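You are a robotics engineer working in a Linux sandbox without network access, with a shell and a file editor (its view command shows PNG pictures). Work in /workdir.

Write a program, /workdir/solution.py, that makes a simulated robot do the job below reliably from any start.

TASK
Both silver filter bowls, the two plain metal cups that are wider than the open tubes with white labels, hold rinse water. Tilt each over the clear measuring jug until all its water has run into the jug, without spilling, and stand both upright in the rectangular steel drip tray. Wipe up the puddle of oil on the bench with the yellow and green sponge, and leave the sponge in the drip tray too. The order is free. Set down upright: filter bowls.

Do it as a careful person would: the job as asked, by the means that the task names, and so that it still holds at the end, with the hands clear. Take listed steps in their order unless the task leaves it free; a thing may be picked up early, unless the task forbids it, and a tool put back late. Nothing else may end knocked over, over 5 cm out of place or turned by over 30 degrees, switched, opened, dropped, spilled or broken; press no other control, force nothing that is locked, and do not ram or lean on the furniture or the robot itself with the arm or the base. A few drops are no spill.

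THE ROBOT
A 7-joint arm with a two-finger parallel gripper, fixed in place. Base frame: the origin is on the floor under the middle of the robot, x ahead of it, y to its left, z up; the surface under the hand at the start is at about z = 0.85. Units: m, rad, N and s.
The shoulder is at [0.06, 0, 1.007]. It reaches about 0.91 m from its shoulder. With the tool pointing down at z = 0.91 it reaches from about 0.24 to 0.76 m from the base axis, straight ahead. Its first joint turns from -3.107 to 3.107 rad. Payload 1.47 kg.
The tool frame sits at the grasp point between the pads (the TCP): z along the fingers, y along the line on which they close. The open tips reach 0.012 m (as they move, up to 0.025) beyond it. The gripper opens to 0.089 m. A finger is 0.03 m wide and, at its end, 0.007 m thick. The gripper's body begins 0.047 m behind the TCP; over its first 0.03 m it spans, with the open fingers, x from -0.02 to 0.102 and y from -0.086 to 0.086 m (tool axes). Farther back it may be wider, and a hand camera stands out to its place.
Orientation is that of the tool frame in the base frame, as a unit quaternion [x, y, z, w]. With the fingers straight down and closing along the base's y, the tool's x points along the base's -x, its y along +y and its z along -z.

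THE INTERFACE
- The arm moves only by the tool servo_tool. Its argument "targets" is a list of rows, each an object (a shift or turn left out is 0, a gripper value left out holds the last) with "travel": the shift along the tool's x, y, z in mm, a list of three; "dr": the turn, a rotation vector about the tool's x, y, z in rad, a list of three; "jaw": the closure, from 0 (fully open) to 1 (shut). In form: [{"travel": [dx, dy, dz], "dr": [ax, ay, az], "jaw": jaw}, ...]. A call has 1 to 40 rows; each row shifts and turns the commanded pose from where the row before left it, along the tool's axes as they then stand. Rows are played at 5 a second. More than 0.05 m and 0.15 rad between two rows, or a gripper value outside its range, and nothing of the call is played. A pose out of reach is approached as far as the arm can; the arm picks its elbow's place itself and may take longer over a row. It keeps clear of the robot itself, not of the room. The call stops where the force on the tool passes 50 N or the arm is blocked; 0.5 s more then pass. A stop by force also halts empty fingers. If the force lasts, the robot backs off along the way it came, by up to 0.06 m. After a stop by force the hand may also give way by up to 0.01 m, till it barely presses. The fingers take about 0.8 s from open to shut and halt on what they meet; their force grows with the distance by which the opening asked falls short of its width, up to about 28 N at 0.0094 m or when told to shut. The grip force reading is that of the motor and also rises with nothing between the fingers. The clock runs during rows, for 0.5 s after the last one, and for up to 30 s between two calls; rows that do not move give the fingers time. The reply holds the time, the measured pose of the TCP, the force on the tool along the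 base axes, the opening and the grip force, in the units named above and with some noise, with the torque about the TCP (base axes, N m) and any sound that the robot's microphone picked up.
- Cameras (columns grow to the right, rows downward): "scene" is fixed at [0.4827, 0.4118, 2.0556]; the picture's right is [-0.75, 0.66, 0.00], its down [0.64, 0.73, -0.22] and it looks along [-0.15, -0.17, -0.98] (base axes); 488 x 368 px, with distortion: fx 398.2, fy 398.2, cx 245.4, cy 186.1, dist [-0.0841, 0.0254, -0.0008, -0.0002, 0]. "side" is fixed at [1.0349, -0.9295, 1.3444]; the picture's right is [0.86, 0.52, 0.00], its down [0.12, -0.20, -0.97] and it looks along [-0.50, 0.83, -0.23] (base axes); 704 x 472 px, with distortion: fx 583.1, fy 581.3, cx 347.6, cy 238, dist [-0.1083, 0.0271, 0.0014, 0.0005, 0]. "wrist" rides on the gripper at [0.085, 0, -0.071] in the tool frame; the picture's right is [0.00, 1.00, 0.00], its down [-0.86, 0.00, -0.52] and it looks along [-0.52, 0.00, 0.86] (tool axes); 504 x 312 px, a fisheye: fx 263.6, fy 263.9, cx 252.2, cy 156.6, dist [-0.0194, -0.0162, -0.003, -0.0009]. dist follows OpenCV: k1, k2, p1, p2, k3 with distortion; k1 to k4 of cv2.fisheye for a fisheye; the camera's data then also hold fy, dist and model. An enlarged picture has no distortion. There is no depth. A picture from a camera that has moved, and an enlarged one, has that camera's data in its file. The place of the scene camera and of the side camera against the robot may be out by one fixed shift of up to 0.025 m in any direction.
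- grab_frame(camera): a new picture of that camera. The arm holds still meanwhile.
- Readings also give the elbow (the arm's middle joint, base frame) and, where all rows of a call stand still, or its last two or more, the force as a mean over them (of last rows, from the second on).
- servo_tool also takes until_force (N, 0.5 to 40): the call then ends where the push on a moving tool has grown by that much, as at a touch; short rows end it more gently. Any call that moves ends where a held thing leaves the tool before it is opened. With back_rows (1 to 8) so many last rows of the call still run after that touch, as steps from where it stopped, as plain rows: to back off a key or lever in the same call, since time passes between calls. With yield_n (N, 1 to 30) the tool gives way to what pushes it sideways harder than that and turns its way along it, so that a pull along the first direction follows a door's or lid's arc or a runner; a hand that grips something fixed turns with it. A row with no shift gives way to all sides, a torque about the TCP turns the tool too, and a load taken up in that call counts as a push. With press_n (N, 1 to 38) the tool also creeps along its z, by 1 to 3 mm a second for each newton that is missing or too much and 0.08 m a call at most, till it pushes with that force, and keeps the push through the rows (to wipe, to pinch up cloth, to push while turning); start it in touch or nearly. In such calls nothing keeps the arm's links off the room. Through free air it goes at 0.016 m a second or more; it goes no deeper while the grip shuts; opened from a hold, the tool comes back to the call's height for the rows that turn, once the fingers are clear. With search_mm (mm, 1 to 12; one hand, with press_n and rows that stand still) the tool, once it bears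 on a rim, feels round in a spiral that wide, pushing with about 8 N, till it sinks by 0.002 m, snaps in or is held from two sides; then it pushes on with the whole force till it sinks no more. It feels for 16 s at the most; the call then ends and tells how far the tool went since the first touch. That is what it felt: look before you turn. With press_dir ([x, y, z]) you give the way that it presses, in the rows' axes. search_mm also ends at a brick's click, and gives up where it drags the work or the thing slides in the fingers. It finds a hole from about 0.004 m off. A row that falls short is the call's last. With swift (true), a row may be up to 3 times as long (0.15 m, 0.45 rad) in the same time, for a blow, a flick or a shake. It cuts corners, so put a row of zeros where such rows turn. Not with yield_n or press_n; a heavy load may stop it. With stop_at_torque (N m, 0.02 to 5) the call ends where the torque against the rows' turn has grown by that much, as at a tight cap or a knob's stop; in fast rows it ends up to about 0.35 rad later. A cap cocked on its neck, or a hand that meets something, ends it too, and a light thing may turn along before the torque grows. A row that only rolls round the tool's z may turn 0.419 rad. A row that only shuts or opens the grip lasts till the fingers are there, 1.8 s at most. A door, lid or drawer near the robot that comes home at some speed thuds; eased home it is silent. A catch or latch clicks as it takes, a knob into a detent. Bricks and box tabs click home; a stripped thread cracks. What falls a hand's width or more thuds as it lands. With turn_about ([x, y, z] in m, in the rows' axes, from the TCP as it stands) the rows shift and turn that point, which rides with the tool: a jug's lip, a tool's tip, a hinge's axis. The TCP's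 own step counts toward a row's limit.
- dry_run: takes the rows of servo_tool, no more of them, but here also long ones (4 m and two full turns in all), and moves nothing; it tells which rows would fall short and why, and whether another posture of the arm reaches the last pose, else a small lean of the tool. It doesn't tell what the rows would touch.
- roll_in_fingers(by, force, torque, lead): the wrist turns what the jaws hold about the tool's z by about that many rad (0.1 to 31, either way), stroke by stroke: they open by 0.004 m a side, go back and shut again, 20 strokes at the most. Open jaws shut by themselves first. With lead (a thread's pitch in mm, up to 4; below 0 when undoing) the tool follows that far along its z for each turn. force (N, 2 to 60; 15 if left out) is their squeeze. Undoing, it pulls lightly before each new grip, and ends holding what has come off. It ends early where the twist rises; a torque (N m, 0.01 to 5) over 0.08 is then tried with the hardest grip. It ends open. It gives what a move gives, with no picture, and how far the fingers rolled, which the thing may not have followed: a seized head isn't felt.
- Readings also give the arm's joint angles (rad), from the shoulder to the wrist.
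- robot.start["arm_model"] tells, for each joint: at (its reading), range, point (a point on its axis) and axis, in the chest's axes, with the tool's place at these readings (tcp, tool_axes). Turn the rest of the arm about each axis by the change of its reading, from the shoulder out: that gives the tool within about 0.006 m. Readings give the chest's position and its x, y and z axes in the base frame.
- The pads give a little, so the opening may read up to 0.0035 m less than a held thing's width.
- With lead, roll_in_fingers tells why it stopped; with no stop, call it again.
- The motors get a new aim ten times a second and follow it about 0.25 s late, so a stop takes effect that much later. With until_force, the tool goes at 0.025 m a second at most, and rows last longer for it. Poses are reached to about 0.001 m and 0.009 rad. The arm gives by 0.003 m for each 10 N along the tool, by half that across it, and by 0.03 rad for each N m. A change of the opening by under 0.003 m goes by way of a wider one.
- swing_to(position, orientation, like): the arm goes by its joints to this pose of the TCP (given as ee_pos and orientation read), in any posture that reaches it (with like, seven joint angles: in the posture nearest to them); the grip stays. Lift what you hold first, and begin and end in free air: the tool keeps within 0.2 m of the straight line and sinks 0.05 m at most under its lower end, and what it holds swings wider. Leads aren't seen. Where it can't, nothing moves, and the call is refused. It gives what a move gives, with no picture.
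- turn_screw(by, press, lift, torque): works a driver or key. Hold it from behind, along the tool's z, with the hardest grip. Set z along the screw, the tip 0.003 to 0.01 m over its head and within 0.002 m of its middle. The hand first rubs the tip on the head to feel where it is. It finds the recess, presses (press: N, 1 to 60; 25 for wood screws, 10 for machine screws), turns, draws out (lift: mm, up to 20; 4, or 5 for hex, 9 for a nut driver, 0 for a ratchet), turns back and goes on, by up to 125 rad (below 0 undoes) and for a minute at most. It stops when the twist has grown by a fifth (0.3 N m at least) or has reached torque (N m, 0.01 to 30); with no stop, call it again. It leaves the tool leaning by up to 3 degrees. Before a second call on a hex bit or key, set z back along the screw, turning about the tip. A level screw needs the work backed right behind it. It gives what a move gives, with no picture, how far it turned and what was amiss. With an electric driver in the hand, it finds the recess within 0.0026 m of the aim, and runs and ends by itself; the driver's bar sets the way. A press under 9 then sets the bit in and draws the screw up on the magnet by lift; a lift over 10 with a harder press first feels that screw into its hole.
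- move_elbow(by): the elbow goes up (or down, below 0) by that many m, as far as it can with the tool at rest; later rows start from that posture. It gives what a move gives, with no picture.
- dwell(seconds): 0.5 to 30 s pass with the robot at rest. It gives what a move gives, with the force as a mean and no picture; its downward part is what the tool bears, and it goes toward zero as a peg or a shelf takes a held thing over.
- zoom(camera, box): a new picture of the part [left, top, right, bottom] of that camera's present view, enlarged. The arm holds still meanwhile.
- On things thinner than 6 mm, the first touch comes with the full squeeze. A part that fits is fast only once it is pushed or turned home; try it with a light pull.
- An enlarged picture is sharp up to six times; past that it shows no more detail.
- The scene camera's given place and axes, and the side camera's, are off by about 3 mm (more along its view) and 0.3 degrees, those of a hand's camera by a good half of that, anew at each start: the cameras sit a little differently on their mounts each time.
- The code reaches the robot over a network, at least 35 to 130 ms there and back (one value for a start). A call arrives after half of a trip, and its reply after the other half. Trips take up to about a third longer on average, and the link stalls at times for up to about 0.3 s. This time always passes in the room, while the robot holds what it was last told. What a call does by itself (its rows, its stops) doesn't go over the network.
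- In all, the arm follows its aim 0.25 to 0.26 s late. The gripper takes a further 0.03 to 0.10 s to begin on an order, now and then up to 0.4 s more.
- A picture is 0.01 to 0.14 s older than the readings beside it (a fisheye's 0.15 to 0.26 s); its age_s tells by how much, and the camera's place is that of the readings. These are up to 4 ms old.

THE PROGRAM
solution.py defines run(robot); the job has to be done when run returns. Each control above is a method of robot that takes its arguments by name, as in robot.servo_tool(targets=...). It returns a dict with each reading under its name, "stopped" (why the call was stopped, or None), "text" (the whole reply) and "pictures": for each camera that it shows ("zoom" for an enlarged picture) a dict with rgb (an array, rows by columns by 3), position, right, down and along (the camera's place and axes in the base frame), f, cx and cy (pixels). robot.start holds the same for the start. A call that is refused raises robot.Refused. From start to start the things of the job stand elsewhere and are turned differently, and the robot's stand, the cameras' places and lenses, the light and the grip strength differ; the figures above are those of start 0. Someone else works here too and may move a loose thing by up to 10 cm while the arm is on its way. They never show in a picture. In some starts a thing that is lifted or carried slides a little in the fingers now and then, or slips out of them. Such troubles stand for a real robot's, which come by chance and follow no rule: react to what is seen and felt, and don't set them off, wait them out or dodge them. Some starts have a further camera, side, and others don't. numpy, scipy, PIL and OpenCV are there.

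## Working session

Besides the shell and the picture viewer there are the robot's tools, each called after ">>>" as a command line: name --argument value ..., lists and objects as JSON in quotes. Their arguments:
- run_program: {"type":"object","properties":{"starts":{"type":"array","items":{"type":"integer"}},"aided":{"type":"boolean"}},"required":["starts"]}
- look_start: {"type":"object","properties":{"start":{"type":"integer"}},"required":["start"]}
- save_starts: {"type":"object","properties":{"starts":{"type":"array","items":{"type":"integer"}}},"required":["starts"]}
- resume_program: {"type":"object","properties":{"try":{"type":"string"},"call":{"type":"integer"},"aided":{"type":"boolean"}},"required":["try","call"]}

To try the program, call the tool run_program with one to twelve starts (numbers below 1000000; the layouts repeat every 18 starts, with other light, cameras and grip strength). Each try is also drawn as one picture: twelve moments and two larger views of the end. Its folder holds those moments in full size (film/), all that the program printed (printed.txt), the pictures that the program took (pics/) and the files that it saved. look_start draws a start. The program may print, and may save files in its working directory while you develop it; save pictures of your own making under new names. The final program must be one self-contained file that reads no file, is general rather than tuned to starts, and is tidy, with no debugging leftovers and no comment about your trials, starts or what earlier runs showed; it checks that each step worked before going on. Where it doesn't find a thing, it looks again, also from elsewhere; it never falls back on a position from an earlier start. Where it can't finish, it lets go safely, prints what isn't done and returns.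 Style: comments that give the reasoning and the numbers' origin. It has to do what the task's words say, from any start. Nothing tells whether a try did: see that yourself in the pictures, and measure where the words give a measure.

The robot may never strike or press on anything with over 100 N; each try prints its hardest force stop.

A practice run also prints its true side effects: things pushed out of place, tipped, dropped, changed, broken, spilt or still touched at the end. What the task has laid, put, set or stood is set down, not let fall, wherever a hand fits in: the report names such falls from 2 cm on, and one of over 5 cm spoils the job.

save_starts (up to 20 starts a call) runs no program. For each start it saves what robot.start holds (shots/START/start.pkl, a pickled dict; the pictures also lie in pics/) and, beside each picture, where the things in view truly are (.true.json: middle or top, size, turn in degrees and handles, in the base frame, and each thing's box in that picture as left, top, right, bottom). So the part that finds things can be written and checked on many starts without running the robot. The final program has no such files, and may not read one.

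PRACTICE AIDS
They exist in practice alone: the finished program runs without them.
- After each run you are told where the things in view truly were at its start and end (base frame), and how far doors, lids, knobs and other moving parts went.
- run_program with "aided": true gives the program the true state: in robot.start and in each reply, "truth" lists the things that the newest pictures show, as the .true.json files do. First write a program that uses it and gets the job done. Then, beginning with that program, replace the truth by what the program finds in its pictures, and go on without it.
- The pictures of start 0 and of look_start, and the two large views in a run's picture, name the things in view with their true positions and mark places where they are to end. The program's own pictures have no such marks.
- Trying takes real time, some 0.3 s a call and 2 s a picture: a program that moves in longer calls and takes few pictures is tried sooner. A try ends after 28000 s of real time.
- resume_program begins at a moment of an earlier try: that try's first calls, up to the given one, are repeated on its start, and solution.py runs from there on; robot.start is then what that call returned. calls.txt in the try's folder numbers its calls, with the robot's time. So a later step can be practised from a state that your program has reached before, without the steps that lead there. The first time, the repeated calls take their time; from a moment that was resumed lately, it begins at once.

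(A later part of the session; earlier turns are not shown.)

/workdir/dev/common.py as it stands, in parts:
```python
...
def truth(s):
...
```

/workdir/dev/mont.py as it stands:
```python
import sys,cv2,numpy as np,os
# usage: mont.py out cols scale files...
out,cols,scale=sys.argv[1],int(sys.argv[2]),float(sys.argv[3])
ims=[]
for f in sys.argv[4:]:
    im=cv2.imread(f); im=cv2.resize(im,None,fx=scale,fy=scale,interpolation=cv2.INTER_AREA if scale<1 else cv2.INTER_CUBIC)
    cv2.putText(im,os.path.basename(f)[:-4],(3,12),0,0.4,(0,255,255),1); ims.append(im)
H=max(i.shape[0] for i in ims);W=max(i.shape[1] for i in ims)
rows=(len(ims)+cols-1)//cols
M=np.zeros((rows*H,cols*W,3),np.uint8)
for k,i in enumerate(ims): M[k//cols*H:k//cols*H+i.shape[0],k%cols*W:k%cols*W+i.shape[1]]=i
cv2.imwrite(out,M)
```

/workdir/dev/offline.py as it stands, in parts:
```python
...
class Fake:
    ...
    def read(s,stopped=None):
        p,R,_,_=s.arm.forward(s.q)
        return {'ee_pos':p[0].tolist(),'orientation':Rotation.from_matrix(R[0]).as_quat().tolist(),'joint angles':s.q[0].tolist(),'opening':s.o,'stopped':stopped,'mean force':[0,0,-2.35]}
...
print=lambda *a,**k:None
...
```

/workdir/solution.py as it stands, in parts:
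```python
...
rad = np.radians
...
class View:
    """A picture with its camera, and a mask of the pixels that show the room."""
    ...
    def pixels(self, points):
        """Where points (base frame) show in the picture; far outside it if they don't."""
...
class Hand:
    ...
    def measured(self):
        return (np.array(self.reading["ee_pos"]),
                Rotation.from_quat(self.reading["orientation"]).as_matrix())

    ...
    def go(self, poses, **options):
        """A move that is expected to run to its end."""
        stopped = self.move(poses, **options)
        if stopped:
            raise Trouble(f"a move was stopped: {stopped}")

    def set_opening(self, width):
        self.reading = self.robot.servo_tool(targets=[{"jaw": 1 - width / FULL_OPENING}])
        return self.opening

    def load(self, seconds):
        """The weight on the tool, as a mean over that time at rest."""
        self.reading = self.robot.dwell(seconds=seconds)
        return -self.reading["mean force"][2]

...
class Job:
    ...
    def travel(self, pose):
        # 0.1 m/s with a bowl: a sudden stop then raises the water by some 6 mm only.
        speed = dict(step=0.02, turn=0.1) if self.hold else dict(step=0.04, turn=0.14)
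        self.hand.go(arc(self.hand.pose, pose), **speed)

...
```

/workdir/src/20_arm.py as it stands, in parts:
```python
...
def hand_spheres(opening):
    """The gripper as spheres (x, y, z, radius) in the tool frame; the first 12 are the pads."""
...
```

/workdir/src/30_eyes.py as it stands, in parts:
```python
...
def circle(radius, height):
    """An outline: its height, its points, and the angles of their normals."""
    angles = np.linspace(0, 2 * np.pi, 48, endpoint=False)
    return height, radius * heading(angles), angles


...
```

```bash
cd /workdir/dev; export OMP_NUM_THREADS=1; python offline.py -v 12 8 17 | cut -c1-900 | tr -d "'"; python - <<'EOF'
import common
for n in (12,2):
  print([t for t in common.truth(n) if t['name']=='sponge'][0])
EOF
```

```text
take the sponge [8:dish, 8:dish, 8:dish, 8:dish, 8:dish, 8:dish, 8:dish, 8:dish, 8:dish, 8:dish, 8:dish, 8:dish, 8:dish, 8:dish, 4:mast, 2:mast, 2:mast, 8:mast, 4:mast, 4:mast, 2:mast, 8:dish, 8:dish, 4:mast, 2:mast, 2:mast, 3:reach]
take the sponge [8:dish, 8:dish, 8:dish, 8:dish, 8:dish, 8:dish, 8:dish, 8:dish, 8:dish, 8:dish, 8:dish, 8:dish, 8:dish, 8:dish, 2:mast, 2:mast, 2:mast, 5:mast, 2:mast, 2:mast, 1:mast, 2:mast, 2:mast, 2:mast, 2:mast, 2:mast, 5:mast]
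take the sponge [8:dish, 8:dish, 8:dish, 8:dish, 8:dish, 8:dish, 8:dish, 8:dish, 8:dish, 8:dish, 8:dish, 8:dish, 8:dish, 8:dish, 0:mast, 0:mast, 0:mast, 0:mast, 0:mast, 0:mast, 0:mast, 0:mast, 0:mast, 0:mast, 0:mast, 0:mast, 0:mast]
take the sponge [8:dish, 8:dish, 8:dish, 8:dish, 8:dish, 8:dish, 8:dish, 8:dish, 8:dish, 8:dish, 8:dish, 8:dish, 8:dish, 8:dish, 4:mast, 2:mast, 2:mast, 8:mast, 4:mast, 4:mast, 2:mast, 8:dish, 8:dish, 4:mast, 2:mast, 2:mast, 3:reach]
12  FAIL NO-take_the_sponge takeb:0.3/17(a106,d30) pourp:2.2/4(a63,d140) standb:2.0/378(a46,d30) NO-take_the_sponge takeb:0.2/6(a61,d30) pourp:2.2/4(a47,d140) standb:2.7/153(a0,d30) NO-take_the_sponge TROUBLE NO-take_the_sponge TROUBLE gap -0.022 (-4, TROUBLE) 6s
take a bowl [1:mast, 1:mast, 1:mast, 1:mast, 1:mast, 1:mast, 1:mast, 2:mast, 2:mast, 2:mast, 2:mast, 2:mast, 2:mast, 3:mast, 4:mast, 7:jug, 7:jug, 7:jug, 7:jug, 7:jug, 7:jug, 7:jug, 7:jug, 1:mast, 1:mast, 1:mast, 1:mast, 2:mast, 2:mast, 2:mast, 2:mast, 2:mast, 2:mast, 2:mast, 2:mast, 3:mast, 3:mast, 4:mast, 5:mast, 7:jug, 7:jug, 7:jug, 7:jug, 7:jug, 7:jug, 7:jug]
take a bowl [0:mast, 0:mast, 0:mast, 0:mast, 0:mast, 0:mast, 0:mast, 0:mast, 0:mast, 0:mast, 0:mast, 1:mast, 1:mast, 1:mast, 1:mast, 3:mast, 7:jug, 7:jug, 7:jug, 7:jug, 7:jug, 7:jug, 7:jug, 0:mast, 0:mast, 0:mast, 0:mast, 0:mast, 0:mast, 0:mast, 0:mast, 0:mast, 0:mast, 0:mast, 1:mast, 1:mast, 1:mast, 1:mast, 3:mast, 7:jug, 7:jug, 7:jug, 7:jug, 7:jug, 7:jug, 7:jug]
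8  ok takes:0.4/26(a-24,d70) wipew:2.2/67(a118,d70) layd:0.2/386(a66,d70) NO-take_a_bowl takeb:2.7/2(a165,d45) pourp:2.4/5(a93,d155) standb:2.8/162(a30,d45) NO-take_a_bowl TROUBLE takeb:6.9/1(a31,d45) pourp:2.3/5(a93,d155) standb:2.9/96(a61,d45) gap -0.007 (-4, ) 6s
take a bowl [4:bowl, 4:bowl, 5:bowl, 4:bench, 4:bench, 3:bench, 3:bench, 3:mast, 3:mast, 2:mast, 2:mast, 2:mast, 2:mast, 2:mast, 2:mast, 2:mast, 2:mast, 2:mast, 2:mast, 7:jug, 7:jug, 7:jug, 7:jug, 6:bowl, 6:bowl, 6:bench, 6:bench, 5:bench, 5:bench, 4:mast, 3:mast, 3:mast, 3:mast, 2:mast, 2:mast, 2:mast, 2:mast, 2:mast, 2:mast, 2:mast, 2:mast, 2:mast, 7:jug, 7:jug, 7:jug, 7:jug]
take a bowl [2:bench, 2:bench, 2:bench, 2:bench, 2:bench, 2:bench, 2:bench, 3:bench, 3:bench, 3:bench, 3:mast, 3:mast, 3:mast, 3:mast, 3:mast, 4:mast, 7:jug, 7:jug, 7:jug, 7:jug, 7:jug, 7:jug, 7:jug, 6:bench, 6:bench, 6:bench, 3:bench, 3:bench, 3:bench, 3:bench, 3:bench, 4:bench, 4:mast, 4:mast, 4:mast, 4:mast, 4:mast, 4:mast, 4:mast, 5:mast, 7:jug, 7:jug, 7:jug, 7:jug, 7:jug, 7:jug]
17  ok takes:0.3/51(a92,d70) wipew:0.5/37(a104,d70) layd:0.1/367(a-8,d70) NO-take_a_bowl takeb:1.6/3(a136,d45) pourp:2.3/7(a63,d155) standb:2.2/73(a15,d45) NO-take_a_bowl TROUBLE takeb:3.8/3(a62,d30) pourp:2.2/6(a48,d140) standb:3.9/20(a91,d30) gap -0.007 (-4, TROUBLE) 7s
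{'name': 'sponge', 'centre': [0.324, 0.491, 0.866], 'corners': [[0.377, 0.483, 0.853], [0.311, 0.543, 0.879], [0.271, 0.498, 0.853], [0.337, 0.438, 0.853]], 'top_z': 0.882, 'box': [292, 104, 312, 130]}
{'name': 'sponge', 'centre': [0.318, 0.419, 0.866], 'corners': [[0.314, 0.472, 0.853], [0.267, 0.435, 0.867], [0.322, 0.365, 0.879], [0.369, 0.402, 0.853]], 'top_z': 0.882, 'box': [351, 209, 392, 239]}
```

```bash
cd /workdir; ls runs/009_start30/pics/*wrist.png; python dev/mont.py dev/m.png 2 1.5 $(ls runs/009_start30/pics/*wrist.png | sed -n '2p;3p;9p;10p')
```

```text
runs/009_start30/pics/000_wrist.png
runs/009_start30/pics/007_wrist.png
runs/009_start30/pics/011_wrist.png
runs/009_start30/pics/014_wrist.png
runs/009_start30/pics/018_wrist.png
runs/009_start30/pics/021_wrist.png
runs/009_start30/pics/025_wrist.png
runs/009_start30/pics/028_wrist.png
runs/009_start30/pics/032_wrist.png
runs/009_start30/pics/035_wrist.png
runs/009_start30/pics/039_wrist.png
```

View /workdir/dev/m.png

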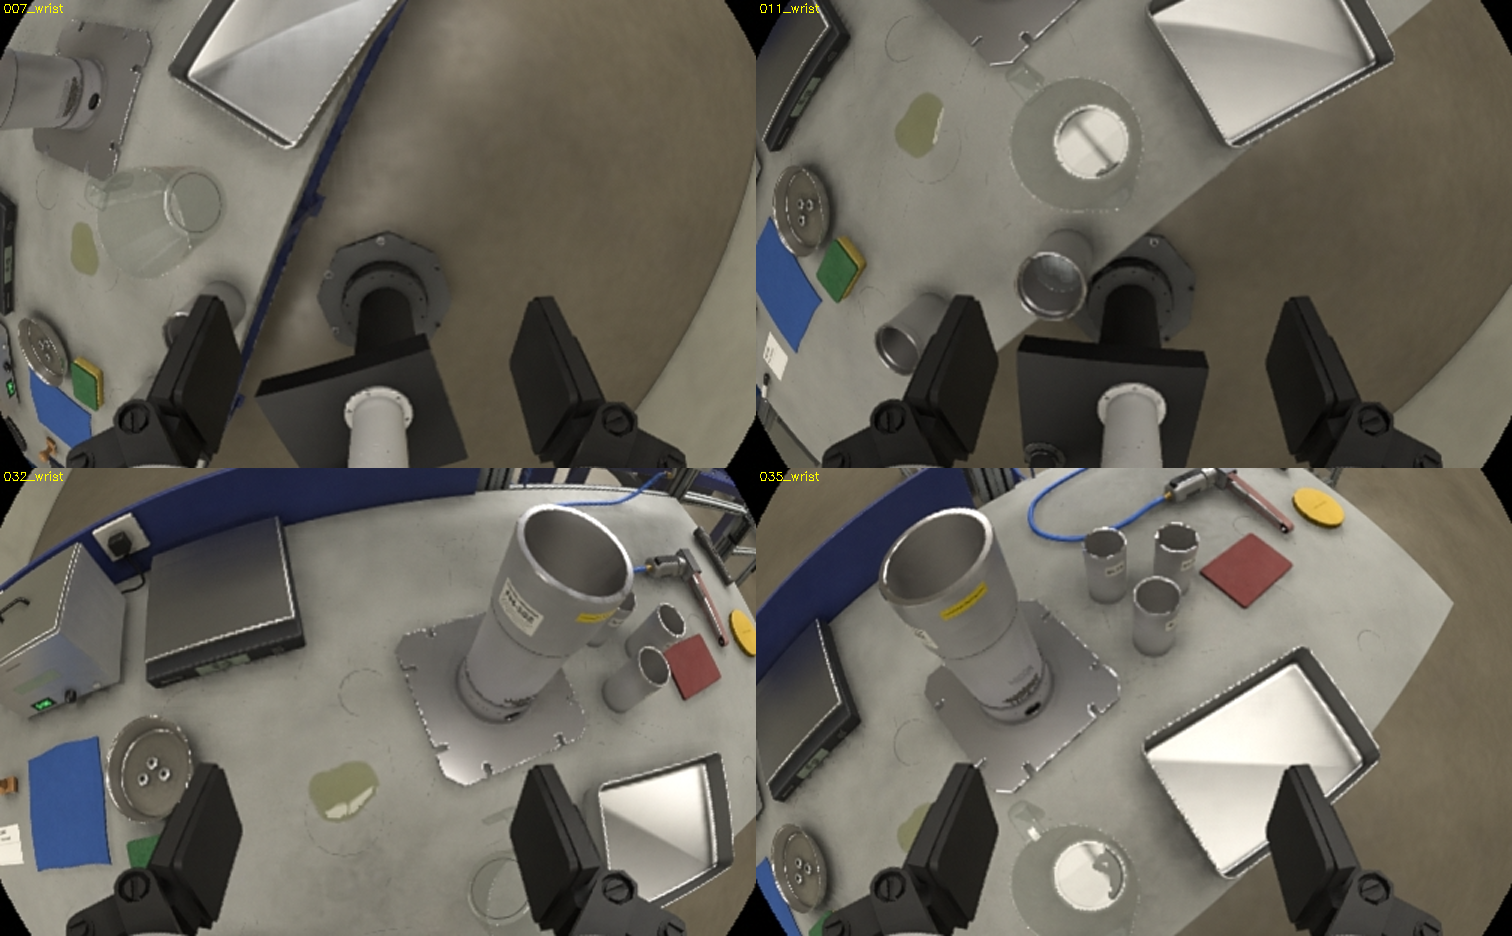

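```bash
cd /workdir && cat > dev/probe.py <<'EOF'
def run(robot):
    j=Job(robot);h=j.hand
    cam=robot.start['pictures']['side'];c=np.array(cam['position'])
    P=np.array([0.62,-0.25]);d=P-c[:2];a=np.arctan2(d[1],d[0])
    j.travel(np.r_[0.5,0.0,1.25,0,rad(90)])
    out=[]
    for yaw,o in ((a-np.pi,0.074),(a-np.pi,0.089),(a-np.pi/2,0.089)):
        h.go([np.r_[P,1.15,yaw,rad(90)]]);h.set_opening(o);h.load(1)
        u,v=View(cam).pixels(h.pose[None,:3]+[0,0,0.06])[0]
        p=robot.zoom(camera='side',box=[int(u-100),int(v-67),int(u+100),int(v+67)])['pictures']['zoom']
        out.append((p,h.measured(),h.opening))
    pickle.dump(out,open('f.pkl','wb'))
EOF
cat src/*.py dev/aided.py dev/probe.py > solution.py
```

```text
(no output)
```

>>> run_program --starts '[0]'

```text
start 0: the program crashed; ended at 8 s after 2 calls; force stops 0; side effects: sponge was laid on the spill, not wiped over it; picture: runs/011_start0/film.png
truly, at the start (base frame, m): filter bowl middle [0.285, 0.412, 0.91], turned 42.0 degrees; measuring jug middle [0.354, 0.184, 0.922], turned 48.0 degrees; drip tray top [0.578, -0.066, 0.854], turned 45.0 degrees; filter bowl middle [0.073, 0.368, 0.91], turned -14.0 degrees; sponge middle [0.52, 0.481, 0.866]
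truly, at the end (base frame, m): filter bowl middle [0.285, 0.412, 0.91], turned 42.0 degrees; measuring jug middle [0.354, 0.184, 0.922], turned 48.0 degrees; drip tray top [0.578, -0.066, 0.854], turned 45.0 degrees; filter bowl middle [0.073, 0.368, 0.91], turned -14.0 degrees; sponge middle [0.52, 0.481, 0.866]; drip tray middle [0.578, -0.066, 0.875], turned 45.0 degrees; metal sleeve middle [0.795, 0.039, 0.905], turned -33.0 degrees
Traceback (most recent call last):
  File "solution.py", line 1047, in run
    h.go([np.r_[P,1.15,yaw,rad(90)]]);h.set_opening(o);h.load(1)
    ~~~~^^^^^^^^^^^^^^^^^^^^^^^^^^^^^
  File "solution.py", line 497, in go
    raise Trouble(f"a move was stopped: {stopped}")
<run_path>.Trouble: a move was stopped: the arm fell short by 0.041 m and 0.13 rad
```

```bash
cd /workdir && sed -i 's/P=np.array(\[0.62,-0.25\])/P=np.array([0.53,-0.22])/; s/np.r_\[P,1.15/np.r_[P,1.08/; s/0.5,0.0,1.25/0.5,0.0,1.2/' dev/probe.py && cat src/*.py dev/aided.py dev/probe.py > solution.py
```

```text
(no output)
```

>>> run_program --starts '[0]' --aided true

```text
start 0: the program ran to its end; ended at 19 s after 13 calls; force stops 0; side effects: sponge was laid on the spill, not wiped over it; picture: runs/012_start0/film.png
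truly, at the start (base frame, m): filter bowl middle [0.285, 0.412, 0.91], turned 42.0 degrees; measuring jug middle [0.354, 0.184, 0.922], turned 48.0 degrees; drip tray top [0.578, -0.066, 0.854], turned 45.0 degrees; filter bowl middle [0.073, 0.368, 0.91], turned -14.0 degrees; sponge middle [0.52, 0.481, 0.866]
truly, at the end (base frame, m): filter bowl middle [0.285, 0.412, 0.91], turned 42.0 degrees; measuring jug middle [0.354, 0.184, 0.922], turned 48.0 degrees; drip tray top [0.578, -0.066, 0.854], turned 45.0 degrees; filter bowl middle [0.073, 0.368, 0.91], turned -14.0 degrees; sponge middle [0.52, 0.481, 0.866]; drip tray middle [0.578, -0.066, 0.875], turned 45.0 degrees; metal sleeve middle [0.795, 0.039, 0.905], turned -33.0 degrees
```

```bash
cd /workdir/dev && cat > lib.py <<'EOF'
import glob,sys,pickle,time,json
exec(''.join(open(f).read() for f in sorted(glob.glob('/workdir/src/*.py')))+open('/workdir/dev/aided.py').read())
EOF
python - <<'EOF'
from lib import *
out=pickle.load(open('../runs/012_start0/f.pkl','rb'));ims=[]
for k,(p,(P,R),o) in enumerate(out):
    v=View(p);ax=1 if k<2 else 0
    a=np.arange(-0.11,0.11,0.0004);z=np.arange(-0.17,0.04,0.0004);A,Z=np.meshgrid(a,z)
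    pts=P+A[...,None]*R[:,ax]+Z[...,None]*R[:,2]
    im=cv2.remap(np.clip(255*(v.rgb/255)**0.6,0,255),v.pixels(pts),None,cv2.INTER_CUBIC).clip(0,255).astype(np.uint8).copy()
    if k!=1:
      for s in hand_spheres(o): cv2.circle(im,(int((s[ax]+0.11)/0.0004),int((s[2]+0.17)/0.0004)),int(s[3]/0.0004),(255,0,0),1)
    ims.append(im)
cv2.imwrite('m.png',np.hstack(ims)[...,::-1])
EOF
```

```text
(no output)
```

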